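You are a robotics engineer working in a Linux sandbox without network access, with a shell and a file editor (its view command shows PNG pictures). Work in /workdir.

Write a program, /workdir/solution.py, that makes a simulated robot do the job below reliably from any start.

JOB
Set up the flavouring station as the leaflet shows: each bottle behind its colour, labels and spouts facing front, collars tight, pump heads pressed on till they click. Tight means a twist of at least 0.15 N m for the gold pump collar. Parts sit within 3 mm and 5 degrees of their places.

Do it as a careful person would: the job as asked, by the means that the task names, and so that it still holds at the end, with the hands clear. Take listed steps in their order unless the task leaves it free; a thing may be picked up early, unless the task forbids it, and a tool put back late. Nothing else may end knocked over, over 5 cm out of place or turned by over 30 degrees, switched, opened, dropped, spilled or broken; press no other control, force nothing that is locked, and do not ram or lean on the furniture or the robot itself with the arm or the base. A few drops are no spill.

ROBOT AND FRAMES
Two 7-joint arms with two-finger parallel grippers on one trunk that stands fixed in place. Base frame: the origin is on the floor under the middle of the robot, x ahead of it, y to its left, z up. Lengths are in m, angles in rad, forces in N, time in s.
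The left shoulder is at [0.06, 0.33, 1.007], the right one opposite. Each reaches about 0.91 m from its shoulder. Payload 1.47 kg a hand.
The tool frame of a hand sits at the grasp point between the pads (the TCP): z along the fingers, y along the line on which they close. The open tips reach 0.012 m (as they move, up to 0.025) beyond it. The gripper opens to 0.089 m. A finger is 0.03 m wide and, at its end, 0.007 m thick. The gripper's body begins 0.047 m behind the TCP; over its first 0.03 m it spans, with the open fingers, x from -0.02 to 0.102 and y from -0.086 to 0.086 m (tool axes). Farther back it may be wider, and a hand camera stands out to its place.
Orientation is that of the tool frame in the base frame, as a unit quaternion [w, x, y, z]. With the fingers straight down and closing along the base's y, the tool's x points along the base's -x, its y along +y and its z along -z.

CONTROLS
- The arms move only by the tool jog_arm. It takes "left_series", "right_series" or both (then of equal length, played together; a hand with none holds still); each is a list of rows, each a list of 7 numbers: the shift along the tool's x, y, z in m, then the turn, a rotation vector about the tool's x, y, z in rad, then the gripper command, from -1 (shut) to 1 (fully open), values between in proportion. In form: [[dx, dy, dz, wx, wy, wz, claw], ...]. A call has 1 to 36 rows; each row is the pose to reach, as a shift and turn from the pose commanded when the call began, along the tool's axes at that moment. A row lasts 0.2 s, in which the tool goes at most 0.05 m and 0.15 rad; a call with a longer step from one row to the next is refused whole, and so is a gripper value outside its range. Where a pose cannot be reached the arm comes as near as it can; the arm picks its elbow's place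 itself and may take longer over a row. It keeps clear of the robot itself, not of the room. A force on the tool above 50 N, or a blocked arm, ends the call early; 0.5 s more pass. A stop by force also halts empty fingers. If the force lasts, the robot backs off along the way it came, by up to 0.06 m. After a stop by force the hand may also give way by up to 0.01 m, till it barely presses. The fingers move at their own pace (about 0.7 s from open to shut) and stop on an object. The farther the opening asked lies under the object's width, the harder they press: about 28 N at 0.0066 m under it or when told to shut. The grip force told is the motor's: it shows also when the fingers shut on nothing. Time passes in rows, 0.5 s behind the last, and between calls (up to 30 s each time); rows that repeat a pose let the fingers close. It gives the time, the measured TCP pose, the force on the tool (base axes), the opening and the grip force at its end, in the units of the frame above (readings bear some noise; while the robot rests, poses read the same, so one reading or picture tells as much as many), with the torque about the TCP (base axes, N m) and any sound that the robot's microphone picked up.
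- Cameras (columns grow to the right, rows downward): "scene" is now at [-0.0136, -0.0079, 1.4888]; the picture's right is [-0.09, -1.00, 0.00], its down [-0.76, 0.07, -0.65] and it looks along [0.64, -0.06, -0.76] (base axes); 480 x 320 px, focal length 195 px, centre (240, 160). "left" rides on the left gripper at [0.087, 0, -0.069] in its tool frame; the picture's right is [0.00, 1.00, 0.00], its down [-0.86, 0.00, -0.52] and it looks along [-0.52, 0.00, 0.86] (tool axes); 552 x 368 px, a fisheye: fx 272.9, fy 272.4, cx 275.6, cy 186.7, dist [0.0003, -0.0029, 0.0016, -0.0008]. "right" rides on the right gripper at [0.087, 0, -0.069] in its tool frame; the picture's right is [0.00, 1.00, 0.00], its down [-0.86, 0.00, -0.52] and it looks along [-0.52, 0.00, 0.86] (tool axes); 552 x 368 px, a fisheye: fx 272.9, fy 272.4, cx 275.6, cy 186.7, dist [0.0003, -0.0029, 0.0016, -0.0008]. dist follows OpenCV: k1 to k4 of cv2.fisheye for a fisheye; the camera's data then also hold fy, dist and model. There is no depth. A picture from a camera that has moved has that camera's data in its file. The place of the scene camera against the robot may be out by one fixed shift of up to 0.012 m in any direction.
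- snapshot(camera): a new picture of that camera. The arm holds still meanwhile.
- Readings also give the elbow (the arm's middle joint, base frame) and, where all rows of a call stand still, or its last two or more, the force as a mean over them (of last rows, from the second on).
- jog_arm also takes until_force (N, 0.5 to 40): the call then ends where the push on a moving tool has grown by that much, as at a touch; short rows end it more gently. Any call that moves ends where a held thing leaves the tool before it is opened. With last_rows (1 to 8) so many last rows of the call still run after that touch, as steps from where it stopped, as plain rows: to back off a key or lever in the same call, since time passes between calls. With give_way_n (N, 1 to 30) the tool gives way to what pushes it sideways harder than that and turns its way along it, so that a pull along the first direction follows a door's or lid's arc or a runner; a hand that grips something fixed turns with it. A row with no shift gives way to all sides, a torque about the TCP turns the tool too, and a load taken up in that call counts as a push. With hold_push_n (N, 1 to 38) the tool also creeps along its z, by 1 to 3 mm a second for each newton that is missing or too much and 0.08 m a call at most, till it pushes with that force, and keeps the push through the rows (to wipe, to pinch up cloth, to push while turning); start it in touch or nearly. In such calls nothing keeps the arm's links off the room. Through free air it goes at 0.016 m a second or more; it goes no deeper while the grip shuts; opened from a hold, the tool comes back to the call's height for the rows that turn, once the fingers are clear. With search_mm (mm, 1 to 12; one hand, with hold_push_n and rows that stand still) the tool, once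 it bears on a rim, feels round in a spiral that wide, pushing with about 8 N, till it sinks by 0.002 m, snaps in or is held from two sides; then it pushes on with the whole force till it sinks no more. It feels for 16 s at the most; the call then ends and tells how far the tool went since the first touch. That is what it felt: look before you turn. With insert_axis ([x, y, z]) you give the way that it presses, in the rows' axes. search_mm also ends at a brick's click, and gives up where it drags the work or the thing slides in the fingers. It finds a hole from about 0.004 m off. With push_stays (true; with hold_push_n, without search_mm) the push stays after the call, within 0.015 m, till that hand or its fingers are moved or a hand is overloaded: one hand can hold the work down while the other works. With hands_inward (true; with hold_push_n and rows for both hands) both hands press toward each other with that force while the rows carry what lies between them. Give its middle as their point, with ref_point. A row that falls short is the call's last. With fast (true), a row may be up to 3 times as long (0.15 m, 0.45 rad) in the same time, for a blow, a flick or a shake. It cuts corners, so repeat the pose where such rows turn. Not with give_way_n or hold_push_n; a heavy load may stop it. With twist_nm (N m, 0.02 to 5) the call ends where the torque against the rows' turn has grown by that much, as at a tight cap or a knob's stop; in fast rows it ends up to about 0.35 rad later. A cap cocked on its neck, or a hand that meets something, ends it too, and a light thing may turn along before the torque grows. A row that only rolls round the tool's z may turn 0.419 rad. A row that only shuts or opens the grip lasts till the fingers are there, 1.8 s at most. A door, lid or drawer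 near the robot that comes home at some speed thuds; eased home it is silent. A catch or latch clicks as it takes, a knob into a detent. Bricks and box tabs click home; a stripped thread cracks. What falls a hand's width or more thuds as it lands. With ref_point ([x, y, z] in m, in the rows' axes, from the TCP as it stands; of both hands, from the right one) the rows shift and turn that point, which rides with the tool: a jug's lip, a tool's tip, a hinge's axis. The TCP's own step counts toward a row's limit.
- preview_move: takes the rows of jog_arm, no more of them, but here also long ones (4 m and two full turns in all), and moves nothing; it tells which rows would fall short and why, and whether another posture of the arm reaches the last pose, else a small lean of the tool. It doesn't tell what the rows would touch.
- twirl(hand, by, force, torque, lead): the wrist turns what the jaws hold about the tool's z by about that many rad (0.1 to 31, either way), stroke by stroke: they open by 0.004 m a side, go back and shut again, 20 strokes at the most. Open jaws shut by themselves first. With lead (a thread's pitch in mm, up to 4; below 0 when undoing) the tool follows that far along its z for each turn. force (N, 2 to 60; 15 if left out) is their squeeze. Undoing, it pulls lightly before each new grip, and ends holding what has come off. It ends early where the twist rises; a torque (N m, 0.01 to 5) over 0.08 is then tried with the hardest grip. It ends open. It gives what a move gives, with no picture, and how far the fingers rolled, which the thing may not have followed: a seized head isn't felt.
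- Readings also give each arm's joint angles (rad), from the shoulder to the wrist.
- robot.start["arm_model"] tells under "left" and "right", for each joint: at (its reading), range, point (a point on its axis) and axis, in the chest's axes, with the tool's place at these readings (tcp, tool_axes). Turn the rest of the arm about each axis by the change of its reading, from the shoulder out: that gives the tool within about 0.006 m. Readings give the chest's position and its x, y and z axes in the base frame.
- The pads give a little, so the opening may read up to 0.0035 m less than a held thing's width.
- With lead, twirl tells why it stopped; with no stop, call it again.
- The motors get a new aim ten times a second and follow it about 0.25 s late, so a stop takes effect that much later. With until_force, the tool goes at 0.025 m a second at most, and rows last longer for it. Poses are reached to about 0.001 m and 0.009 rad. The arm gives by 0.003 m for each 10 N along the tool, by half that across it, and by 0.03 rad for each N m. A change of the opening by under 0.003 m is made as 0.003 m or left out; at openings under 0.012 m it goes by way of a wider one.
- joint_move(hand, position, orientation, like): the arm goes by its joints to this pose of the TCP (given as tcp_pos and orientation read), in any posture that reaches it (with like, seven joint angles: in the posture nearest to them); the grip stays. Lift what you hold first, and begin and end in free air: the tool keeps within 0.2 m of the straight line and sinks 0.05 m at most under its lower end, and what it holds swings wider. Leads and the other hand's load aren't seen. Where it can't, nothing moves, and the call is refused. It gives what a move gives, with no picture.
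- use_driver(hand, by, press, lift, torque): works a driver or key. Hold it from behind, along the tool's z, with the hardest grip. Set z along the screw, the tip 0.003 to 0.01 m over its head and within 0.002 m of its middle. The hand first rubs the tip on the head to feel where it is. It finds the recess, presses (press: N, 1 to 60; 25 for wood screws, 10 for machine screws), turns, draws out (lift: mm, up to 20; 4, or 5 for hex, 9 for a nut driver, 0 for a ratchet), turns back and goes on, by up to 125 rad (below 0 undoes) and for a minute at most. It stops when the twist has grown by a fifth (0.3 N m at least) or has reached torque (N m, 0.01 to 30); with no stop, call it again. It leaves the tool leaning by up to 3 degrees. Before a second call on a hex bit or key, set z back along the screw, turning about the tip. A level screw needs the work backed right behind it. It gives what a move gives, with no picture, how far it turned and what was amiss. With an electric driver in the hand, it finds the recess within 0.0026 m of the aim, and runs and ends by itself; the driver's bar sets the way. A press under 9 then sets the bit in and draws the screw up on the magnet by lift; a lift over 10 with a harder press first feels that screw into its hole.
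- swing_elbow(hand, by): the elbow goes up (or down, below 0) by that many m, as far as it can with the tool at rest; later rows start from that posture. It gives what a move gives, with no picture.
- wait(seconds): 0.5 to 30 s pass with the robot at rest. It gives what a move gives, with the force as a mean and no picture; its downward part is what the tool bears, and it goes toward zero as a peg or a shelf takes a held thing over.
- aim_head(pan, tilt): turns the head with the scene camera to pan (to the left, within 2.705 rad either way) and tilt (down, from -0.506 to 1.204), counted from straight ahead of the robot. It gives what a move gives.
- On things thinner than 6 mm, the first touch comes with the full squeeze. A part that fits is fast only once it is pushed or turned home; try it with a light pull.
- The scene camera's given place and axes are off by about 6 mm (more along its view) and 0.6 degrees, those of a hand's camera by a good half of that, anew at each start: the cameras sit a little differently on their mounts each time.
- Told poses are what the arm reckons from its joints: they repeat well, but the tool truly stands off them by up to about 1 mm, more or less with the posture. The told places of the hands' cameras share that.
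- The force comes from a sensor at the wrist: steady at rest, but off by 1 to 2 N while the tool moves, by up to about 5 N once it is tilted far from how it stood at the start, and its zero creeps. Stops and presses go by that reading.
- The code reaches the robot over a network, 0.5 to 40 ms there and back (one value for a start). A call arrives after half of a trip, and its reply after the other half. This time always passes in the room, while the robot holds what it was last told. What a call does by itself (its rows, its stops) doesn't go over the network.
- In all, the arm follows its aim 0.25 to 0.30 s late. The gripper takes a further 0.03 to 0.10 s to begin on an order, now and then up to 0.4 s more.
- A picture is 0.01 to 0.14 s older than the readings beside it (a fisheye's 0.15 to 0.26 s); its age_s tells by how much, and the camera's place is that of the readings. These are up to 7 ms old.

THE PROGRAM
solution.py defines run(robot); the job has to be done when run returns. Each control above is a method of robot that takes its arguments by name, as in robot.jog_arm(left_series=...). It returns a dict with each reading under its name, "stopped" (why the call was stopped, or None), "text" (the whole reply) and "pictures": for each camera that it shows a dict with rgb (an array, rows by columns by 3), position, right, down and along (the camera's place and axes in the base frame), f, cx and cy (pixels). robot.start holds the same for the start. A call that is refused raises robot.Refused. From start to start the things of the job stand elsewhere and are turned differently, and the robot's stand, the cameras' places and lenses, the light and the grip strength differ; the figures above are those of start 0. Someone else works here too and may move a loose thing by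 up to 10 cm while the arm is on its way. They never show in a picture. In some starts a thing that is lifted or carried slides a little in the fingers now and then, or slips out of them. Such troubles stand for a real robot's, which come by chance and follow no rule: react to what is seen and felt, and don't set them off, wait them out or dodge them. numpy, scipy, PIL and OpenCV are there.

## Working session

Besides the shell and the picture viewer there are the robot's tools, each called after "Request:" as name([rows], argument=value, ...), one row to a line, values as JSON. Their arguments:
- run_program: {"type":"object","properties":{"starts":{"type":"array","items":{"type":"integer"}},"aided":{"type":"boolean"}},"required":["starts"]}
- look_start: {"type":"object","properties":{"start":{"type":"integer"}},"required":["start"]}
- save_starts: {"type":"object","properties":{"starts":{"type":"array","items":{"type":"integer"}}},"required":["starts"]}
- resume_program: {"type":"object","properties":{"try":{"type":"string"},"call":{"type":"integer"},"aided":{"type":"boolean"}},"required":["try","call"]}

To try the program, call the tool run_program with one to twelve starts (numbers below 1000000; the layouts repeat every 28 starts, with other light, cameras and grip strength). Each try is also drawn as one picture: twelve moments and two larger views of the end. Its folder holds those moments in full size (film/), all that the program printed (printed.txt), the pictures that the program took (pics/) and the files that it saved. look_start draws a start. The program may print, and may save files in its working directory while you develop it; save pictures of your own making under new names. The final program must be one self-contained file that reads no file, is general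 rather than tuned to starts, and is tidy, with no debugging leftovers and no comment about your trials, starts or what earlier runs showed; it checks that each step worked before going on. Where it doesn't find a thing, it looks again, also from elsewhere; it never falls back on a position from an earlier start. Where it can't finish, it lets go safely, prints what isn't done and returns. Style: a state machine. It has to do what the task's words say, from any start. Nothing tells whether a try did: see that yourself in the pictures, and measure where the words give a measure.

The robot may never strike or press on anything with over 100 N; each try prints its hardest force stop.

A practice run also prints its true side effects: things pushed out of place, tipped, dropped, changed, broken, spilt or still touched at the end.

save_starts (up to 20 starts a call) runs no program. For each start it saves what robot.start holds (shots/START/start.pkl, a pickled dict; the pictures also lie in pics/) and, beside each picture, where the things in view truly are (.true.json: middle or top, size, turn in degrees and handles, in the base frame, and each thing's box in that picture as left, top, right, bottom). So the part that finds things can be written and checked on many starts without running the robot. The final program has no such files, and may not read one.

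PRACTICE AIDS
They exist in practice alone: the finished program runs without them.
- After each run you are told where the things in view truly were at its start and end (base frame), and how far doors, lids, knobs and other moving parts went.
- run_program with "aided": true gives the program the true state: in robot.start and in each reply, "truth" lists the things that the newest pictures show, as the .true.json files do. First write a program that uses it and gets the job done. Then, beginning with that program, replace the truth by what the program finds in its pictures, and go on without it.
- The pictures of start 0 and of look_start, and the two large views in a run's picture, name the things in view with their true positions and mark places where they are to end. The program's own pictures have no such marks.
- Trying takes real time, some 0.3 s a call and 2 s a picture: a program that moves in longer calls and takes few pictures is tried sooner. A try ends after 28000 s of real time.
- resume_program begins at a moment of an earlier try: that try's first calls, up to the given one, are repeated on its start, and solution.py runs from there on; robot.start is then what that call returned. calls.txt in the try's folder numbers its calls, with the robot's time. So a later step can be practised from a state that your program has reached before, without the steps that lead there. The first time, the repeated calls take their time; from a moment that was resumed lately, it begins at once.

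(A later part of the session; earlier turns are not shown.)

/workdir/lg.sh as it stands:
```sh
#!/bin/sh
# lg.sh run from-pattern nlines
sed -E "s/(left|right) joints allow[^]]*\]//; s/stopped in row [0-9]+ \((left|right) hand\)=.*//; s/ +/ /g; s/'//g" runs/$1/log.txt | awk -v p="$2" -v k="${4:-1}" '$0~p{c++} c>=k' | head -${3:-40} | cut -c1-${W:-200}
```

View /workdir/v/a.png

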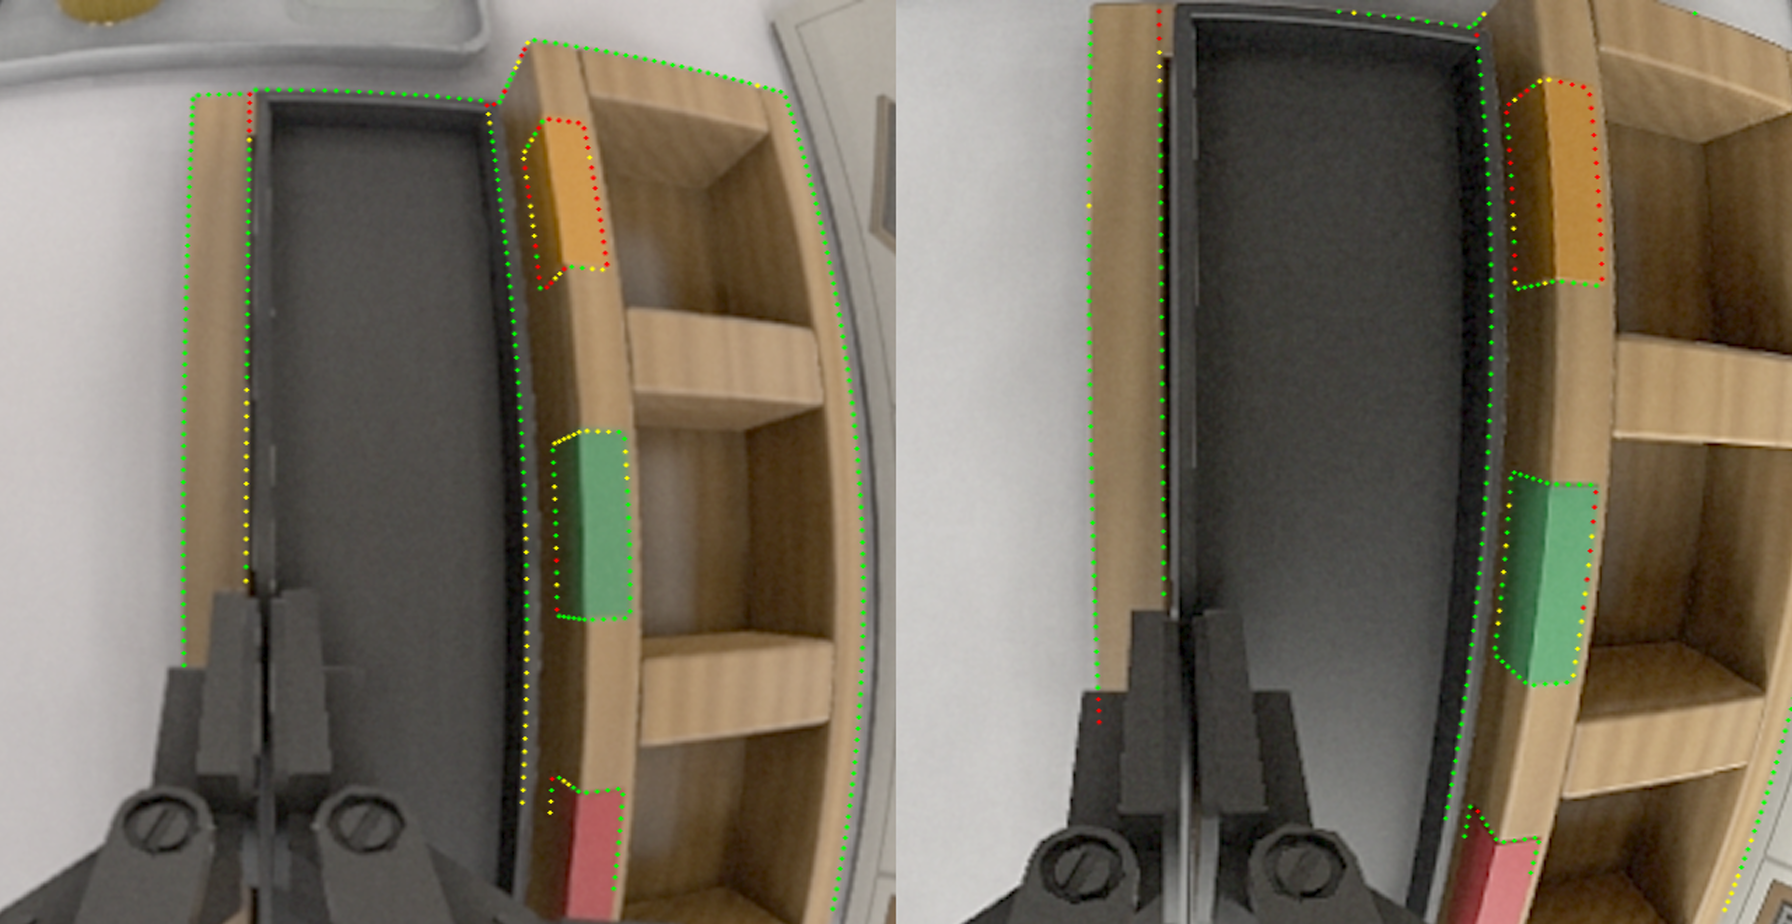

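```bash
cd /workdir; W=175 ./lg.sh 013_start7 '^LOCATE .collar' 48;  echo ...; W=175 ./lg.sh 013_start7 '^RELEASE .collar' 1 >/dev/null; grep -n -B9 -m2 "^RELEASE ('collar" runs/013_start7/log.txt | sed -E "s/(left|right) joints allow[^]]*\]//; s/ +/ /g" | cut -c1-260
```

```text
LOCATE (collar, orange)
 #307 677.9 jog_ l n=7 [605.2 421.6 969.2] F [ 0.1 0.8 -0.3] T -0.10 0.00 -0.06 op 48.4 J [-0.2 -0. 0. 2.3 -0. 0.2 0. ] 
 #308 683.9 jog_ l n=27 {until_force: 8} [605.7 421.3 836.1] F [-0.2 0.6 -0.4] T -0.09 -0.06 -0.06 op 48.4 J [-0.1 0.3 -0. 2.4 -0. -0.2 0. ] 
 #309 685.0 jog_ l n=3 [605.5 421.2 836.4] F [-0.2 0.9 -0.4] T -0.12 -0.06 -0.08 op 48.4 J [-0.1 0.3 -0. 2.4 -0. -0.2 0. ] 
 #310 pic 48
 share 1.00
 part collar [-0.6 1.4 0.7] dyaw 2.0 tilt 0.0/0 left tilt 35 yaw 10
GRASP (collar, orange)
 #311 686.9 jog_ l n=6 [639.6 427.1 809.7] F [-0.3 1. -0.4] T -0.13 -0.07 -0.09 op 48.4 J [-0.1 0.4 -0. 2.3 -0. -0.2 0. ] 
 #312 688.5 jog_ l n=5 {until_force: 6} [639.8 427.1 791.4] F [-0.3 1.1 -0.1] T -0.14 -0.04 -0.10 op 48.4 J [-0.1 0.5 -0. 2.3 -0. -0.2 0. ] 
 #313 690.2 jog_ l n=2 [639.8 427.1 791.4] F [-0.2 1.2 -0.1] T -0.16 -0.04 -0.11 op 35.1 J [-0.1 0.5 -0. 2.3 -0. -0.2 0. ] 
 #314 691.6 jog_ l n=4 [639.9 427. 811.6] F [-0.2 1.1 -0.5] T -0.14 -0.04 -0.09 op 35.1 J [-0.1 0.4 -0. 2.3 -0. -0.2 0. ] 
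BRING (collar, orange)
 #315 696.8 jog_ l n=23 [674.2 105. 973.6] F [-0.1 1.1 -0.1] T -0.13 -0.01 -0.09 op 35.1 J [ 0.2 0.3 0.2 1.9 -0.3 0.3 0.3] 
 #316 pic 49
 share 0.99
 stand [-0. 1.5 -0.1] dyaw 0.0 tilt 0.0/0
 hold0 [-0.3 1.7 -0.1] dyaw 27.0 tilt 0.4/1
 share 0.70
 hold [-0.1 1.5 2.5] dyaw 27.0 tilt 2.6/1
 #317 699.1 jog_ l n=8 [739.1 105.4 965.7] F [-0.2 1.1 -0.1] T -0.15 0.00 -0.08 op 35.1 J [ 0.2 0.5 0.2 1.7 -0.3 0.3 0.3] 
 #318 pic 50
 hold0 [-0.4 1.7 2.6] dyaw 27.0 tilt 0.3/2
 share 0.71
 hold [-0.8 2.1 0.6] dyaw 27.0 tilt 6.4/2
 share 0.90
 target [-0.4 -0.5 0. ] [-0.6 2. -0.2] dyaw -26.0 tilt 0.0/0
INSERT (collar, orange)
 #319 701.6 jog_ l n=9 [777.9 104.2 963.9] F [-0.3 1. -0.3] T -0.14 -0.05 -0.06 op 35.1 J [ 0.2 0.7 0.2 1.4 -0.2 0.6 0.2] 
 #320 704.8 jog_ l n=13 {until_force: 3.5} [777.8 104.8 925. ] F [-0.3 0.9 -0.1] T -0.12 -0.03 -0.06 op 35.1 J [ 0.2 0.7 0.2 1.4 -0.2 0.5 0.2] 
 #321 707.0 jog_ l n=8 {until_force: 3.5} [779. 104.7 918.3] F [0. 1.4 0.5] T -0.17 -0.09 -0.07 op 35.1 J [ 0.2 0.7 0.2 1.4 -0.3 0.5 0.2] stopped in row 
 height 0.8
TIGHTEN (collar, orange)
 #322 709.3 jog_ l n=6 [778. 105.1 917.8] F [ 0. 0.8 -0.1] T -0.10 0.00 -0.04 op 48.4 J [ 0.5 0.8 -0.2 1.2 -0.3 0.8 1. ] 
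 #323 711.1 jog_ l n=6 [767.5 100.4 915.9] F [-0.1 1. -0.3] T -0.09 -0.03 -0.11 op 48.4 J [ 0.9 0.8 -0.6 1.5 -0.8 0.5 1.6] 
 #324 712.2 jog_ l n=2 [767.6 100.2 916.5] F [ 0. 0.7 -0.5] T -0.06 -0.04 -0.10 op 35.6 J [ 0.9 0.8 -0.6 1.5 -0.8 0.5 1.6] 
 #325 716.4 jog_ l n=17 {twist_nm: 0.2} [768.1 109.8 915.8] F [-0.2 0.1 0.9] T -0.40 0.03 -0.16 op 35.6 J [-0.2 0.8 0.5 1.6 -1.2 -0.1 0.7] stopped in row 11 (left hand): the t
 #326 717.5 jog_ l n=3 [768.4 109.6 915.8] F [-0.3 0.7 0.6] T -0.22 -0.03 -0.08 op 35.6 J [-0.3 0.8 0.5 1.6 -1.2 -0.1 0.7] 
 #327 718.7 jog_ l n=3 [768.7 109.8 915.7] F [-0.2 1.1 0.1] T -0.19 -0.04 -0.09 op 35.6 J [-0.3 0.8 0.6 1.6 -1.2 -0.1 0.6] 
 #328 719.9 jog_ l n=3 [768.8 109.9 915.6] F [-0.3 1.5 0. ] T -0.12 -0.02 -0.10 op 35.6 J [-0.4 0.8 0.7 1.6 -1.2 -0.1 0.5] 
 #329 721.0 jog_ l n=3 [768.8 110.1 915.5] F [-0.4 1.4 -0.1] T -0.13 -0.06 -0.08 op 35.6 J [-0.4 0.9 0.7 1.6 -1.2 -0. 0.5] 
 #330 722.2 jog_ l n=3 [769. 110.3 915.4] F [-0.2 1.2 0. ] T -0.12 -0.02 -0.07 op 35.6 J [-0.4 0.9 0.8 1.6 -1.2 -0. 0.4] 
 #331 723.4 jog_ l n=3 [769. 110.3 915.5] F [-0.1 0.3 -0.2] T -0.25 -0.04 -0.05 op 35.6 J [-0.5 0.9 0.8 1.6 -1.2 0. 0.4] 
 #332 724.5 jog_ l n=3 [769.2 110.5 915.4] F [-0.2 1. 0.1] T -0.13 -0.03 -0.04 op 35.6 J [-0.5 0.9 0.9 1.6 -1.2 0. 0.3] 
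 #333 725.7 jog_ l n=3 [769.3 110.7 915.4] F [-0.3 1.1 0.3] T -0.11 -0.03 -0.03 op 35.6 J [-0.5 1. 0.9 1.6 -1.1 0. 0.3] 
 #334 729.1 jog_ l n=9 [768.9 98.9 915.1] F [-0.1 1. -0.4] T -0.08 -0.04 -0.11 op 47.6 J [ 1. 0.9 -0.8 1.5 -0.5 0.4 1.5] 
 #335 731.1 jog_ l n=3 [768.8 100. 915.1] F [-0.1 1. -0.4] T -0.08 -0.05 -0.12 op 47.6 J [ 1. 0.9 -0.8 1.5 -0.5 0.4 1.5] 
 #336 732.1 jog_ l n=2 [768.8 99.9 916.2] F [ 0. 1. -0.4] T -0.08 -0.05 -0.11 op 47.6 J [ 1. 0.9 -0.8 1.5 -0.5 0.4 1.5] 
...
802- #551 1061.0 jog_ l n=8 [769. 100.5 908.2] F [-0.4 0.8 -0.2] T -0.07 -0.06 -0.10 op 48.1 J [ 1.1 1. -1. 1.5 -0.1 0.3 1.2] 
803- #552 1062.2 jog_ l n=3 [769. 100.5 909.1] F [-0.4 0.8 -0.2] T -0.07 -0.07 -0.11 op 48.1 J [ 1.1 1. -1. 1.5 -0.1 0.4 1.2] 
804- #553 1063.2 jog_ l n=2 [769. 100.6 908.9] F [-0.4 0.8 -0.3] T -0.07 -0.07 -0.12 op 48.1 J [ 1.1 1. -1. 1.5 -0.1 0.4 1.2] 
805- #554 1064.3 jog_ l n=2 [768.6 100.3 908.7] F [-0.4 0.2 -0.1] T -0.11 -0.03 -0.10 op 35.9 J [ 1.1 1. -1. 1.5 -0.1 0.3 1.2] 
806- #555 1066.2 jog_ l n=17 {'twist_nm': 0.2} [767. 105.9 908.3] F [-0.9 -1.4 -0.4] T -0.46 -0.02 -0.24 op 35.9 J [ 0.8 0.7 -0.6 1.8 -0.3 -0.2 0.8] stopped in row 7 (left hand): the torque grew by the amount asked; the commanded pose is now the measured one s
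807- #556 1067.4 jog_ l n=3 [767.5 106.6 908.3] F [-1. 0.6 0.1] T -0.10 -0.02 -0.07 op 35.9 J [ 0.8 0.7 -0.6 1.8 -0.4 -0.2 0.8] 
808- #557 1068.5 jog_ l n=3 [767.5 106.9 908.3] F [-0.7 0.5 0. ] T -0.08 -0.06 -0.04 op 35.9 J [ 0.7 0.7 -0.6 1.8 -0.4 -0.2 0.8] 
809- #558 1069.7 jog_ l n=3 [767.4 106.8 908.3] F [-1. 0.2 -0.1] T -0.13 -0.06 -0.05 op 35.9 J [ 0.7 0.7 -0.6 1.8 -0.4 -0.3 0.8] 
810- #559 1070.9 jog_ l n=3 [767.5 107. 908.3] F [-1. 0.5 0.1] T -0.09 -0.02 0.13 op 35.9 J [ 0.7 0.7 -0.5 1.8 -0.4 -0.3 0.7] 
811:RELEASE ('collar', 'orange')
--
918- #642 1235.5 jog_ l n=12 {'twist_nm': 0.2} [779.4 37.5 910.8] F [-0.4 1. 2.5] T 0.10 -0.08 -0.02 op 35.6 J [ 0.2 1. 0.2 0.9 0.1 0.9 -0.7] 
919- #643 1238.3 jog_ l n=10 [780.6 40.3 910.2] F [-0.2 0.3 0.4] T -0.04 0.00 -0.02 op 48.1 J [ 0.6 1. -0.3 0.9 -0. 1. 0.7] 
920- #644 1239.5 jog_ l n=3 [780.3 40. 911.1] F [-0.2 0.2 0.1] T -0.03 -0.02 -0.02 op 48.1 J [ 0.6 1. -0.3 0.9 -0. 1. 0.7] 
921- #645 1240.6 jog_ l n=2 [780.3 39.9 911.1] F [-0.2 0.3 0.1] T -0.01 -0.03 -0.03 op 35.9 J [ 0.6 1. -0.3 0.9 -0. 1. 0.7] 
922- #646 1242.8 jog_ l n=12 {'twist_nm': 0.2} [780.3 38.1 910.3] F [ 0.3 -1.2 0.4] T -0.16 -0.03 -0.30 op 35.9 J [ 0.4 0.9 0. 1.1 0. 0.8 -0.1] stopped in row 9 (left hand): the torque grew by the amount asked; the commanded pose is now the measured one stoppe
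923- #647 1244.0 jog_ l n=3 [780.3 38.1 910.2] F [-0.2 0.1 0.5] T -0.08 -0.03 -0.02 op 35.9 J [ 0.4 0.9 0. 1.1 0. 0.8 -0.1] 
924- #648 1245.2 jog_ l n=3 [780.1 38. 910.2] F [-1. 0.2 0.3] T -0.05 -0.02 -0.01 op 35.9 J [ 0.4 0.9 0. 1.1 0. 0.8 -0.1] 
925- #649 1246.3 jog_ l n=3 [780.3 38.1 910.2] F [0.1 0.4 0.1] T -0.05 -0.04 0.01 op 35.9 J [ 0.4 0.9 0. 1.1 0. 0.8 -0.1] 
926- #650 1247.5 jog_ l n=3 [780.4 38.1 910.2] F [ 0. -0.3 0. ] T -0.07 -0.05 0.21 op 35.9 J [ 0.3 0.9 0. 1.1 0. 0.8 -0.2] 
927:RELEASE ('collar', 'green')
```

```bash
cd /workdir; grep -c crack runs/013*/log.txt; W=120 ./lg.sh 013_start7 '^LOCATE .collar. blue' 75 | grep -v "n=[2-7] \[" ; echo; W=130 ./lg.sh 013_start7 '^LOCATE .head. orange' 36
```

```text
runs/013_start0/log.txt:0
runs/013_start12/log.txt:0
runs/013_start3/log.txt:0
runs/013_start7/log.txt:0
LOCATE (collar, blue)
 #808 1522.2 jog_ l n=10 [594. 208.1 958.4] F [-0.6 0.2 -0.1] T -0.02 -0.09 0.00 op 47.6 J [ 0.7 -0. -0.4 2.4 0.7 -0.1 -
 #809 1527.8 jog_ l n=25 {until_force: 8} [593.6 208.9 835.3] F [-0.5 0. -0.1] T 0.00 -0.07 0.00 op 47.6 J [ 0.9 0.4 -0.
 #811 pic 60
 share 0.97
 part collar [-0.1 1.6 0.6] dyaw 2.0 tilt 0.0/0 left tilt 45 yaw -15
GRASP (collar, blue)
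 #815 1534.3 jog_ l n=5 {until_force: 6} [627.9 201.5 789.9] F [-0.7 0. 0. ] T 0.00 -0.08 0.01 op 47.6 J [ 0.8 0.6 -0.6 
BRING (collar, blue)
 #818 1541.7 jog_ l n=21 [673.3 -90.6 973.7] F [-0.5 0.2 -0.3] T -0.02 -0.09 0.01 op 34.8 J [ 1.1 0.6 -0.6 1.6 0.5 0.2 -
 #819 pic 61
 share 0.92
 stand [ 0.2 2.2 -0.1] dyaw 0.1 tilt 0.0/0
 hold0 [-0. 1.7 0.4] dyaw 11.2 tilt 0.1/0
 share 0.82
 hold [0.4 1.7 2.1] dyaw 11.2 tilt 4.0/0
 #820 1544.0 jog_ l n=8 [738.7 -89.7 966.1] F [-0.6 0. 0. ] T 0.01 -0.06 0.01 op 34.8 J [ 0.9 0.8 -0.5 1.3 0.5 0.4 -0.1]
 #821 pic 62
 hold0 [0.2 1.3 2.9] dyaw 11.4 tilt 0.2/4
 share 0.59
 hold [-0. 1.5 4. ] dyaw 11.4 tilt 3.7/4
 share 0.93
 target [-0.2 -0.1 0. ] [ 0.2 1.2 -0.2] dyaw -24.9 tilt 0.0/0
INSERT (collar, blue)
 #822 1546.2 jog_ l n=8 [773.3 -89.6 960.8] F [-0.9 0.2 -0.1] T -0.01 -0.11 0.02 op 34.8 J [ 0.8 0.9 -0.5 1.1 0.5 0.4 -0
 #823 1549.4 jog_ l n=13 {until_force: 3.5} [773. -89. 922.6] F [-0.9 0. 0. ] T 0.01 -0.10 0.03 op 34.8 J [ 0.8 1. -0.4 
 #824 1551.5 jog_ l n=9 {until_force: 3.5} [772.8 -89.6 917.7] F [-0.8 -0.2 0.4] T -0.03 -0.13 0.01 op 34.8 J [ 0.8 1. -
 #826 1555.1 jog_ l n=7 {until_force: 3.5} [772.7 -88.4 917.7] F [-1.3 -1.4 0.6] T -0.04 -0.08 0.05 op 34.8 J [ 0.8 1. -
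 #830 1560.9 jog_ l n=7 {until_force: 3.5} [772.5 -90.4 917.8] F [-0.6 0.2 0.1] T 0.10 -0.13 0.02 op 34.8 J [ 0.8 1. -0.
 #832 1564.5 jog_ l n=7 {until_force: 3.5} [773.9 -89.8 917.7] F [-1. 0. 0.3] T 0.01 -0.11 0.00 op 34.8 J [ 0.8 1. -0.4 
 #836 1570.5 jog_ l n=8 {until_force: 3.5} [772. -89.5 917.4] F [-0.1 -0.1 0.5] T 0.02 -0.16 0.02 op 34.8 J [ 0.8 1. -0.
 #840 1576.3 jog_ l n=8 {until_force: 3.5} [773.8 -88.8 917.8] F [-1.1 -0.6 0. ] T -0.08 -0.15 0.01 op 34.8 J [ 0.8 1. -
 #844 1582.0 jog_ l n=8 {until_force: 3.5} [772. -89.8 917.6] F [-0.5 0. 0.2] T 0.05 -0.12 0.01 op 34.8 J [ 0.8 1. -0.4 
 #848 1587.9 jog_ l n=8 {until_force: 3.5} [771.7 -89.2 917.7] F [-0.4 -0.7 0.3] T -0.02 -0.10 0.03 op 34.8 J [ 0.8 1. -
 #852 1593.7 jog_ l n=7 {until_force: 3.5} [773. -90.4 917.4] F [-0.7 -0.2 0.1] T 0.07 -0.11 0.03 op 34.8 J [ 0.8 1. -0.
 #856 1599.2 jog_ l n=7 {until_force: 3.5} [775.1 -89.4 918.1] F [-1. -0.2 -0.3] T 0.00 -0.04 0.02 op 34.8 J [ 0.8 1. -0
 #860 1604.6 jog_ l n=7 {until_force: 3.5} [774.1 -88.8 917.9] F [-0.5 -3. -1.1] T -0.30 -0.12 0.03 op 34.8 J [ 0.8 1. -
 #864 1610.3 jog_ l n=8 {until_force: 3.5} [773. -86.6 918.4] F [-0.2 -0.9 0.8] T -0.02 -0.11 0.03 op 34.8 J [ 0.8 1. -0

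LOCATE (head, orange)
 #1054 1941.7 jog_ l n=13 [ 399. 479.6 1080.4] F [-0.2 -0.1 0.2] T 0.03 -0.04 -0.01 op 88.4 J [ 2.1 0.7 -2.8 2.4 0.6 1.1 -0.9] 
 #1055 1945.8 join l n=0 [ 399.5 479.9 1079.4] F [-0.1 0. 0. ] T 0.00 -0.04 -0.02 op 88.4 J [-0.1 -0.7 -0.3 2.5 -0. 1. -0.4] 
 #1056 1947.8 jog_ l n=7 [ 542.5 430.5 1079.9] F [-0.4 0.1 -0.1] T 0.00 -0.07 -0.03 op 37.7 J [ 0. -0.4 -0.3 2.3 0.1 0.6 -0.3] 
 #1057 1955.5 jog_ l n=36 {until_force: 8} [542.1 429.9 901.2] F [-0.2 0.1 0.1] T -0.01 -0.03 -0.03 op 37.7 J [ 0.4 -0.1 -0.6 2.5 
 #1058 1958.7 jog_ l n=13 {until_force: 8} [542.5 430.3 837. ] F [-0.2 0.1 0.2] T -0.02 -0.03 -0.03 op 37.7 J [ 0.4 0.2 -0.6 2.4 1
 #1059 1959.9 jog_ l n=3 [542.2 430.2 836.8] F [-0.1 0. 0.2] T -0.01 -0.01 -0.02 op 37.7 J [ 0.4 0.2 -0.6 2.4 1.7 0.2 -1.8] 
 #1060 pic 68
 share 0.91
 part head [-1.2 1.4 0.2] dyaw 0.4 tilt 0.0/0 left tilt 35 yaw 0
GRASP (head, orange)
 #1061 1961.8 jog_ l n=6 [593.6 429. 811.3] F [-0.3 0.2 0.2] T -0.02 -0.04 -0.03 op 37.7 J [ 0.4 0.4 -0.5 2.2 1.8 0.2 -1.8] 
 #1062 1963.8 jog_ l n=7 {until_force: 6} [593.3 429.3 787.1] F [-0.2 0.2 0.5] T -0.02 0.00 -0.03 op 37.7 J [ 0.4 0.5 -0.6 2.2 1.9
 #1063 1964.9 jog_ l n=2 [593.3 429.3 787.1] F [-0.2 0.3 0.3] T -0.04 -0.01 -0.04 op 23.9 J [ 0.4 0.5 -0.6 2.2 1.9 0.3 -1.9] 
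 #1064 1966.3 jog_ l n=4 [593.3 428.9 807.2] F [-0.3 0.2 -0.3] T -0.02 -0.06 -0.03 op 23.9 J [ 0.4 0.4 -0.6 2.2 1.8 0.2 -1.8] 
BRING (head, orange)
 #1065 1971.5 jog_ l n=23 [675.5 105. 971.1] F [-0.2 0.2 0.1] T -0.02 -0.02 -0.03 op 23.9 J [ 0.9 0.3 -0.5 1.9 -0.2 0.4 0.6] 
 #1066 pic 69
 share 0.95
 stand [-0.1 0.7 -0.1] dyaw -0.1 tilt 0.0/0
 hold0 [-0.1 0.8 0.2] dyaw 0.3 tilt 0.0/0
 share 1.00
 hold [-0.7 0.8 2.1] dyaw 0.9 tilt 3.2/0
 #1067 1973.8 jog_ l n=8 [739.6 105. 963.6] F [-0.1 0.1 0.1] T -0.01 -0.02 -0.03 op 23.9 J [ 0.7 0.5 -0.4 1.7 -0.1 0.4 0.5] 
 #1068 pic 70
 hold0 [-1.4 1.2 1.6] dyaw 0.0 tilt 0.1/3
 share 0.97
 hold [-1.4 1.2 1.3] dyaw -0.0 tilt 0.5/3
 share 0.88
 target [0. 1. 0.] [ 0.1 1.6 -0.2] dyaw -26.1 tilt 0.0/0
INSERT (head, orange)
 #1069 1976.2 jog_ l n=8 [775.7 106.4 960. ] F [-0.2 0.3 0.2] T -0.03 -0.01 -0.04 op 23.9 J [ 0.6 0.6 -0.4 1.5 -0. 0.4 0.4] 
 #1070 1977.1 jog_ l n=2 [776. 105.5 960.2] F [0. 0.4 0.1] T -0.04 0.00 -0.05 op 23.9 J [ 0.6 0.6 -0.4 1.5 -0. 0.4 0.4] 
 #1071 1979.2 jog_ l n=8 {until_force: 3.5} [775.6 105. 955.7] F [-0.6 0.2 0.5] T -0.03 -0.02 -0.03 op 23.9 J [ 0.6 0.6 -0.4 1.5 -
 #1072 1981.2 jog_ l n=7 [775.6 107.1 958.9] F [-0.3 0.3 -0.1] T -0.04 -0.05 -0.06 op 23.9 J [ 0.6 0.6 -0.4 1.5 -0. 0.4 0.4] 
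 #1073 1982.8 jog_ l n=7 {until_force: 3.5} [775.2 106.9 957.1] F [-0.4 0.1 0.4] T -0.05 -0.04 -0.05 op 23.9 J [ 0.6 0.6 -0.4 1.5 
```

```bash
cd /workdir; for s in 0 3 7; do echo $s; awk '/^BRING/{n=$0; c=0} /^  stand/{st=$0} /^  hold/{ if(c==0 && n!="") {print substr(n,8,14), $0, "|", st}; c++}' runs/013_start$s/log.txt | sed 's/  */ /g' | cut -c1-110 | head -22; done; W=170 ./lg.sh 013_start0 '^LOCATE .collar. red' 22 ; grep -B12 -A6 "release: the left" runs/013_start0/log.txt | sed -E "s/(left|right) joints allow[^]]*\]//; s/ +/ /g" | cut -c1-260
```

```text
0
'drip pan', No hold0 [-0.2 0.3 0.2] dyaw 0.3 tilt 0.2/0 | stand [ 0.4 -0.9 0.1] dyaw -0.2 tilt 0.0/0
'grate', None) hold0 [-0.8 -1. -0.2] dyaw 0.1 tilt 0.2/0 | stand [-0.1 -0.4 0.1] dyaw -0.1 tilt 0.0/0
'orange bottle hold [-0.8 0.8 0.2] dyaw -0.2 tilt 0.1/0 | stand [0.2 0. 0.1] dyaw -0.1 tilt 0.0/0
'green bottle' hold [-0.2 0.5 0.3] dyaw -1.2 tilt 0.2/0 | stand [0.4 0.1 0.1] dyaw 0.0 tilt 0.0/0
'red bottle', hold [-0.2 0.2 0.4] dyaw 0.7 tilt 0.3/0 | stand [-0.1 0.6 0.1] dyaw 0.2 tilt 0.0/0
'blue bottle', hold [-0.9 -0.9 0.4] dyaw -0.3 tilt 0.1/0 | stand [-0.6 0.2 0.1] dyaw 0.2 tilt 0.0/0
'pump', 'orang hold [-0.4 -0.3 0.2] dyaw -25.1 tilt 0.3/0 | stand [-1.5 0.2 0.1] dyaw 0.0 tilt 0.0/0
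'pump', 'green hold [-0.8 -0.1 -0.4] dyaw -30.1 tilt 0.2/0 | stand [-1.1 -0.1 0.1] dyaw -0.0 tilt 0.0/0
'pump', 'red') hold [-0.9 -0.1 0.1] dyaw -30.2 tilt 0.3/1 | stand [-1. 0.2 0.1] dyaw -0.3 tilt 0.0/0
'pump', 'blue' hold [ 0.4 -0.8 0.3] dyaw -25.0 tilt 0.2/0 | stand [-0.4 0.3 0.1] dyaw -0.3 tilt 0.0/0
'collar', 'ora hold0 [-0.3 1. 0. ] dyaw 30.0 tilt 0.4/0 | stand [0.7 0.2 0.1] dyaw -0.2 tilt 0.0/0
'collar', 'gre hold0 [-0.5 0.9 -0.4] dyaw 29.8 tilt 0.2/0 | stand [ 0.5 -0.2 0.1] dyaw -0.2 tilt 0.0/0
'collar', 'red hold0 [-0.5 0.3 0.5] dyaw 27.1 tilt 0.0/0 | stand [0.5 0.2 0.1] dyaw -0.1 tilt 0.0/0
'collar', 'blu hold0 [-1. 0.2 1.1] dyaw 9.7 tilt 0.1/0 | stand [0.1 0.8 0.1] dyaw -0.1 tilt 0.0/0
'head', 'orang hold0 [-0.9 0.8 -0.5] dyaw -0.1 tilt 0.1/0 | stand [0.1 0.1 0.1] dyaw -0.2 tilt 0.0/0
'head', 'orang hold0 [-100.6 -0.4 23. ] dyaw -0.2 tilt 0.1/2 | stand [0.5 0.4 0.1] dyaw -0.2 tilt 0.0/0
'head', 'orang hold0 [-100. 2. 23.2] dyaw -0.9 tilt 0.4/0 | stand [0.5 0.1 0.1] dyaw -0.3 tilt 0.0/0
'head', 'orang hold0 [-102.5 2.6 23.1] dyaw -3.5 tilt 0.2/2 | stand [ 0.4 -0.2 0.1] dyaw -0.2 tilt 0.0/0
'head', 'orang hold0 [-102.5 1.7 22.5] dyaw -3.4 tilt 0.1/2 | stand [-0.6 0.5 0.1] dyaw -0.4 tilt 0.0/0
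'head', 'orang hold0 [-100.8 2. 22.9] dyaw -3.3 tilt 0.0/1 | stand [-0.2 0.3 0.1] dyaw -0.5 tilt 0.0/0
3
'drip pan', No hold0 [-0.2 -0.5 -0.7] dyaw -0.1 tilt 0.3/1 | stand [ 1.2 -2.7 0.1] dyaw -0.3 tilt 0.0/0
'grate', None) hold0 [-0.5 -0.5 -1.6] dyaw -0.2 tilt 0.1/1 | stand [ 0. -0.4 0.1] dyaw -0.1 tilt 0.0/0
'orange bottle hold [-1.2 0.1 0.4] dyaw -0.1 tilt 0.1/0 | stand [0.2 0.2 0.1] dyaw 0.0 tilt 0.0/0
'green bottle' hold [-0.2 0.5 -0.4] dyaw 0.2 tilt 0.2/0 | stand [0.1 0.3 0.1] dyaw 0.1 tilt 0.0/0
'red bottle', hold [-0.9 -0.1 -0.5] dyaw -0.1 tilt 0.3/1 | stand [-0.3 0.4 0.1] dyaw 0.2 tilt 0.0/0
'blue bottle', hold [-1. 0.8 -0.1] dyaw 0.0 tilt 0.1/0 | stand [-0.6 0.4 0.1] dyaw 0.3 tilt 0.0/0
'pump', 'orang hold [-0.4 -0.3 -0.2] dyaw -28.2 tilt 0.0/0 | stand [ 0.1 -0.8 0.1] dyaw 0.0 tilt 0.0/0
'pump', 'orang hold [-0. 0.9 -0.5] dyaw -23.6 tilt 0.1/0 | stand [ 0. -0.1 0.1] dyaw -0.1 tilt 0.0/0
'pump', 'green hold [-0.4 -1.8 -0.1] dyaw -28.0 tilt 0.2/0 | stand [-0. -1. 0.1] dyaw -0.0 tilt 0.0/0
'pump', 'green hold [-1.6 0.3 0.6] dyaw -24.1 tilt 0.3/1 | stand [ 0.1 -0.5 0.1] dyaw -0.1 tilt 0.0/0
'pump', 'green hold [ 0. -1.8 -0.1] dyaw -24.8 tilt 0.1/1 | stand [-0.2 -1. 0.1] dyaw -0.1 tilt 0.0/0
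'pump', 'green hold [-1.3 -1.2 -0. ] dyaw -24.5 tilt 0.3/1 | stand [ 0.2 -1.3 0.1] dyaw -0.1 tilt 0.0/0
'pump', 'green hold [-0.2 0.1 -0.3] dyaw -20.1 tilt 0.3/0 | stand [0.5 1.5 0.1] dyaw 0.0 tilt 0.0/0
'pump', 'red') hold [ 0.2 -1.7 -0.5] dyaw -23.7 tilt 0.2/1 | stand [-1.2 -0.5 0.1] dyaw 0.2 tilt 0.0/0
'pump', 'red') hold [-0.9 -0.7 -0.3] dyaw -23.9 tilt 0.1/0 | stand [-1.4 -0.7 0.1] dyaw -0.1 tilt 0.0/0
'pump', 'red') hold [-1.2 -0. 0.5] dyaw -24.1 tilt 0.1/1 | stand [-1.1 -0.4 0.1] dyaw -0.2 tilt 0.0/0
'pump', 'red') hold [-0.1 0.2 0.3] dyaw -24.3 tilt 0.2/2 | stand [-1.3 -0.4 0.1] dyaw -0.1 tilt 0.0/0
'pump', 'red') hold [-0.8 -1.9 0.6] dyaw -24.0 tilt 0.2/1 | stand [-0.9 -0.9 0.1] dyaw -0.0 tilt 0.0/0
'pump', 'red') hold [-0.8 -0.1 0.4] dyaw -25.0 tilt 0.2/1 | stand [-1.3 -0.8 0.1] dyaw -0.1 tilt 0.0/0
'pump', 'red') hold [-1.3 -2.1 0.5] dyaw -24.9 tilt 0.3/1 | stand [-1.1 -0.6 0.1] dyaw -0.2 tilt 0.0/0
7
'drip pan', No hold0 [-0.6 2.7 -0.3] dyaw 0.0 tilt 0.2/0 | stand [ 0.3 -0. -0.1] dyaw -0.1 tilt 0.0/0
'grate', None) hold0 [-1. 0.6 -0.8] dyaw 180.0 tilt 0.2/1 | stand [-0.6 0.5 -0.1] dyaw -0.0 tilt 0.0/0
'orange bottle hold [-0.7 1. 0.2] dyaw -0.7 tilt 0.2/0 | stand [ 0. 0.6 -0.1] dyaw 0.1 tilt 0.0/0
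'green bottle' hold [ 0.1 1.2 -0.2] dyaw -0.8 tilt 0.1/1 | stand [ 0.1 0.7 -0.1] dyaw 0.2 tilt 0.0/0
'red bottle', hold [-0.4 1.7 0.4] dyaw 0.1 tilt 0.2/0 | stand [-0.3 0.7 -0.1] dyaw 0.3 tilt 0.0/0
'blue bottle', hold [-1.3 2.2 0.6] dyaw 0.9 tilt 0.2/0 | stand [-0.3 1.2 -0.1] dyaw 0.2 tilt 0.0/0
'pump', 'orang hold [-0.7 -0.2 -0.2] dyaw -19.8 tilt 0.4/1 | stand [-1.1 0.8 -0.1] dyaw 0.0 tilt 0.0/0
'pump', 'orang hold [-0.7 -0.3 0. ] dyaw -24.9 tilt 0.4/1 | stand [-1.1 0.6 -0.1] dyaw 0.0 tilt 0.0/0
'pump', 'orang hold [-0.3 1.6 0.3] dyaw -25.3 tilt 0.1/1 | stand [-0.7 -1. -0.1] dyaw -0.1 tilt 0.0/0
'pump', 'green hold [-0.9 -0.5 -0.7] dyaw -24.0 tilt 0.3/0 | stand [-1.6 0.9 -0.1] dyaw 0.0 tilt 0.0/0
'pump', 'red') hold [-0.6 0.3 -0.2] dyaw -25.5 tilt 0.3/1 | stand [-1.6 1.3 -0.1] dyaw 0.0 tilt 0.0/0
'pump', 'blue' hold [-1.1 0.4 0.8] dyaw -24.9 tilt 0.1/0 | stand [-1.5 1.5 -0.1] dyaw -0.1 tilt 0.0/0
'collar', 'ora hold0 [-0.3 1.7 -0.1] dyaw 27.0 tilt 0.4/1 | stand [-0. 1.5 -0.1] dyaw 0.0 tilt 0.0/0
'collar', 'gre hold0 [-0.9 2.2 0.7] dyaw 22.0 tilt 0.2/0 | stand [ 0.1 1.2 -0.1] dyaw 0.1 tilt 0.0/0
'collar', 'red hold0 [0.3 1.7 0. ] dyaw 22.2 tilt 0.1/0 | stand [ 0.4 2.6 -0.1] dyaw 0.2 tilt 0.0/0
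'collar', 'blu hold0 [-0. 1.7 0.4] dyaw 11.2 tilt 0.1/0 | stand [ 0.2 2.2 -0.1] dyaw 0.1 tilt 0.0/0
'collar', 'blu hold0 [-0.1 1.9 1.2] dyaw 11.9 tilt 0.3/0 | stand [ 0. 1.6 -0.1] dyaw 0.1 tilt 0.0/0
'head', 'orang hold0 [-0.1 0.8 0.2] dyaw 0.3 tilt 0.0/0 | stand [-0.1 0.7 -0.1] dyaw -0.1 tilt 0.0/0
'head', 'orang hold0 [-1. 2.5 0.3] dyaw -4.4 tilt 0.2/0 | stand [ 0.2 1.2 -0.1] dyaw -0.0 tilt 0.0/0
'head', 'green hold0 [-101.2 -64.1 22.5] dyaw -1.1 tilt 0.2/0 | stand [ 0. 0.9 -0.1] dyaw 0.1 tilt 0.0/0
'head', 'red') hold0 [-100.3 -131.7 22.8] dyaw -0.8 tilt 0.1/0 | stand [-0.2 1.5 -0.1] dyaw 0.1 tilt 0.0/0
'head', 'blue' hold0 [-100.2 -197.1 24.3] dyaw -0.9 tilt 0.1/0 | stand [-0. 1.3 -0.1] dyaw 0.1 tilt 0.0/0
LOCATE (collar, red)
 #540 1030.4 jog_ l n=10 [510.3 184.1 961. ] F [ 0.2 -0.3 0.1] T -0.01 0.00 0.02 op 48.3 J [ 2.2 0.8 -2. 2.5 1.3 0.7 -1. ] 
 #541 1036.2 jog_ l n=26 {until_force: 8} [511.3 185. 835.5] F [ 0. -0.2 -0.1] T -0.03 -0.04 0.00 op 48.3 J [ 1.9 0.7 -1.5 2.5 1.9 0.6 -1.4] 
 #542 1037.4 jog_ l n=3 [511.3 185.2 835.7] F [ 0.1 -0.1 0. ] T -0.04 -0.01 0.00 op 48.3 J [ 1.9 0.7 -1.5 2.5 1.9 0.6 -1.4] 
 #543 pic 54
 share 1.00
 part collar [-0.4 0.6 0.5] dyaw -0.0 tilt 0.0/0 left tilt 35 yaw -20
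GRASP (collar, red)
 #544 1039.3 jog_ l n=6 [542.4 173.4 809.3] F [ 0. -0.2 0.3] T -0.03 -0.01 0.00 op 48.3 J [ 1.7 0.8 -1.3 2.4 2. 0.6 -1.4] 
 #545 1040.9 jog_ l n=5 {until_force: 6} [542.4 173.3 791.5] F [-0.1 -0.1 0.1] T -0.04 -0.03 0.01 op 48.3 J [ 1.7 0.9 -1.3 2.4 2. 0.6 -1.4] 
 #546 1042.3 jog_ l n=2 [542.3 173.3 791.5] F [0. 0. 0.] T -0.05 -0.02 -0.01 op 0.0 J [ 1.7 0.9 -1.3 2.4 2. 0.6 -1.4] 
!! grasp: the fingers do not hold the collar
RECOVER (collar, red)
 #547 1043.6 jog_ l n=2 [542.3 173.3 791.5] F [0. 0.2 0.1] T -0.09 -0.02 -0.02 op 48.3 J [ 1.7 0.9 -1.3 2.4 2. 0.6 -1.4] 
 #548 1045.0 jog_ l n=4 [542.7 173.3 821. ] F [-0.2 0. 0. ] T -0.05 -0.04 0.00 op 48.3 J [ 1.7 0.8 -1.3 2.4 1.9 0.6 -1.4] 
 #549 1049.8 jog_ l n=21 [ 399.6 478.6 1081.2] F [ 0.2 0. -0.1] T -0.04 0.02 0.00 op 88.3 J [ 1.9 0.8 -2.7 2.4 0.7 1.2 -1. ] 
 #550 1054.9 join l n=0 [ 400.1 480.5 1080.2] F [ 0.2 -0.2 0.2] T 0.00 0.04 0.00 op 88.3 J [-0.1 -0.7 -0.3 2.5 -0. 1. -0.4] 
CHOOSE (collar, red)
LOCATE (collar, red)
 #551 1060.8 jog_ r n=21 [ 518.5 144.9 1081.1] F [-0.6 0.3 -0.2] T 0.00 -0.08 -0.05 op 48.3 J [-1.3 -0.4 1.9 1.7 0.7 0.7 -0.4] 
 #552 1068.6 jog_ r n=36 {until_force: 8} [519. 144.4 901.1] F [-0.5 0.5 -0.3] T -0.04 -0.09 -0.04 op 48.3 J [-1.6 -0.6 2.3 1.9 1.1 0.4 -0.7] 
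 #553 1071.8 jog_ r n=13 {until_force: 8} [518.1 144.9 835.9] F [-0.8 0.3 0.2] T -0.02 -0.09 -0.05 op 48.3 J [-1.7 -0.7 2.5 1.9 1.3 0.3 -0.9] 
 #730 1471.1 jog_ l n=2 [675.9 5.6 962.1] F [-0.4 -0.4 0. ] T 0.00 -0.06 0.04 op 23.7 J [ 0.2 0.4 0.4 1.8 -0.8 0.4 0.8] 
 #731 1473.5 jog_ l n=8 {'until_force': 3.5} [675.6 4.8 954.6] F [-0.3 -0.8 0. ] T 0.01 -0.01 0.05 op 23.7 J [ 0.2 0.5 0.3 1.8 -0.8 0.4 0.8] stopped in row stopped in row 8 (left hand)=the force on the tool changed by as much as was asked; the commanded pose n
 height -0.4
PRESS ('head', 'orange')
 #732 1475.3 jog_ l n=6 {'hold_push_n': 12} [676.7 4.6 951.6] F [-3. 0.8 11.2] T 0.04 0.05 0.04 op 23.7 J [ 0.2 0.5 0.3 1.8 -0.8 0.4 0.8] 
 #733 1477.1 jog_ l n=6 {'hold_push_n': 18} [677.1 4.6 947.2] F [-2.4 1.7 14.3] T 0.02 0.12 0.01 op 23.7 J [ 0.2 0.5 0.3 1.8 -0.8 0.3 0.9] snap 
 #734 1478.0 jog_ l n=2 [677.1 4.6 947.2] F [-2.2 1.2 12. ] T 0.01 0.08 0.01 op 23.7 J [ 0.2 0.5 0.3 1.8 -0.8 0.4 0.9] 
RELEASE ('head', 'orange')
 #735 1479.6 jog_ l n=2 [677.9 4.6 947.2] F [ 0.1 -0.4 0.1] T 0.00 0.01 0.02 op 38.4 J [ 0.2 0.5 0.3 1.8 -0.8 0.4 0.9] 
 #736 1482.0 jog_ l n=9 [627.9 18. 986.3] F [ 0.1 -0.3 -0.1] T -0.02 -0.02 0.01 op 38.4 J [ 0.1 0.3 0.4 1.9 -0.7 0.4 0.8] 
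 #737 1483.0 jog_ l n=2 [629.2 18.9 993.2] F [ 0. -0.4 0.1] T -0.01 -0.01 0.02 op 38.4 J [ 0.1 0.2 0.4 1.9 -0.7 0.4 0.8] 
 #738 1484.0 jog_ l n=2 [628.9 17.8 996.2] F [-0.2 -0.1 0. ] T -0.04 -0.04 0.01 op 38.4 J [ 0.1 0.2 0.4 1.9 -0.7 0.4 0.8] 
!! release: the left hand does not reach its goal
RECOVER ('head', 'orange')
 #739 1485.0 jog_ l n=2 [628.9 17.9 996. ] F [-0.2 -0.3 -0.1] T -0.01 -0.04 0.03 op 38.4 J [ 0.1 0.2 0.4 1.9 -0.7 0.4 0.8] 
 #740 1486.4 jog_ l n=4 [ 628.8 18.6 1026.2] F [ 0. -0.3 -0.1] T -0.03 -0.02 0.01 op 38.4 J [ 0.1 0.2 0.4 1.9 -0.6 0.4 0.7] 
 #741 1491.0 jog_ l n=20 [ 399.5 479.4 1081.5] F [ 0. -0.3 -0.1] T 0.01 -0.01 0.02 op 88.3 J [-0.2 -0.7 -0.3 2.5 -0. 1. -0.4] 
CHOOSE ('head', 'orange')
LOCATE ('head', 'orange')
```

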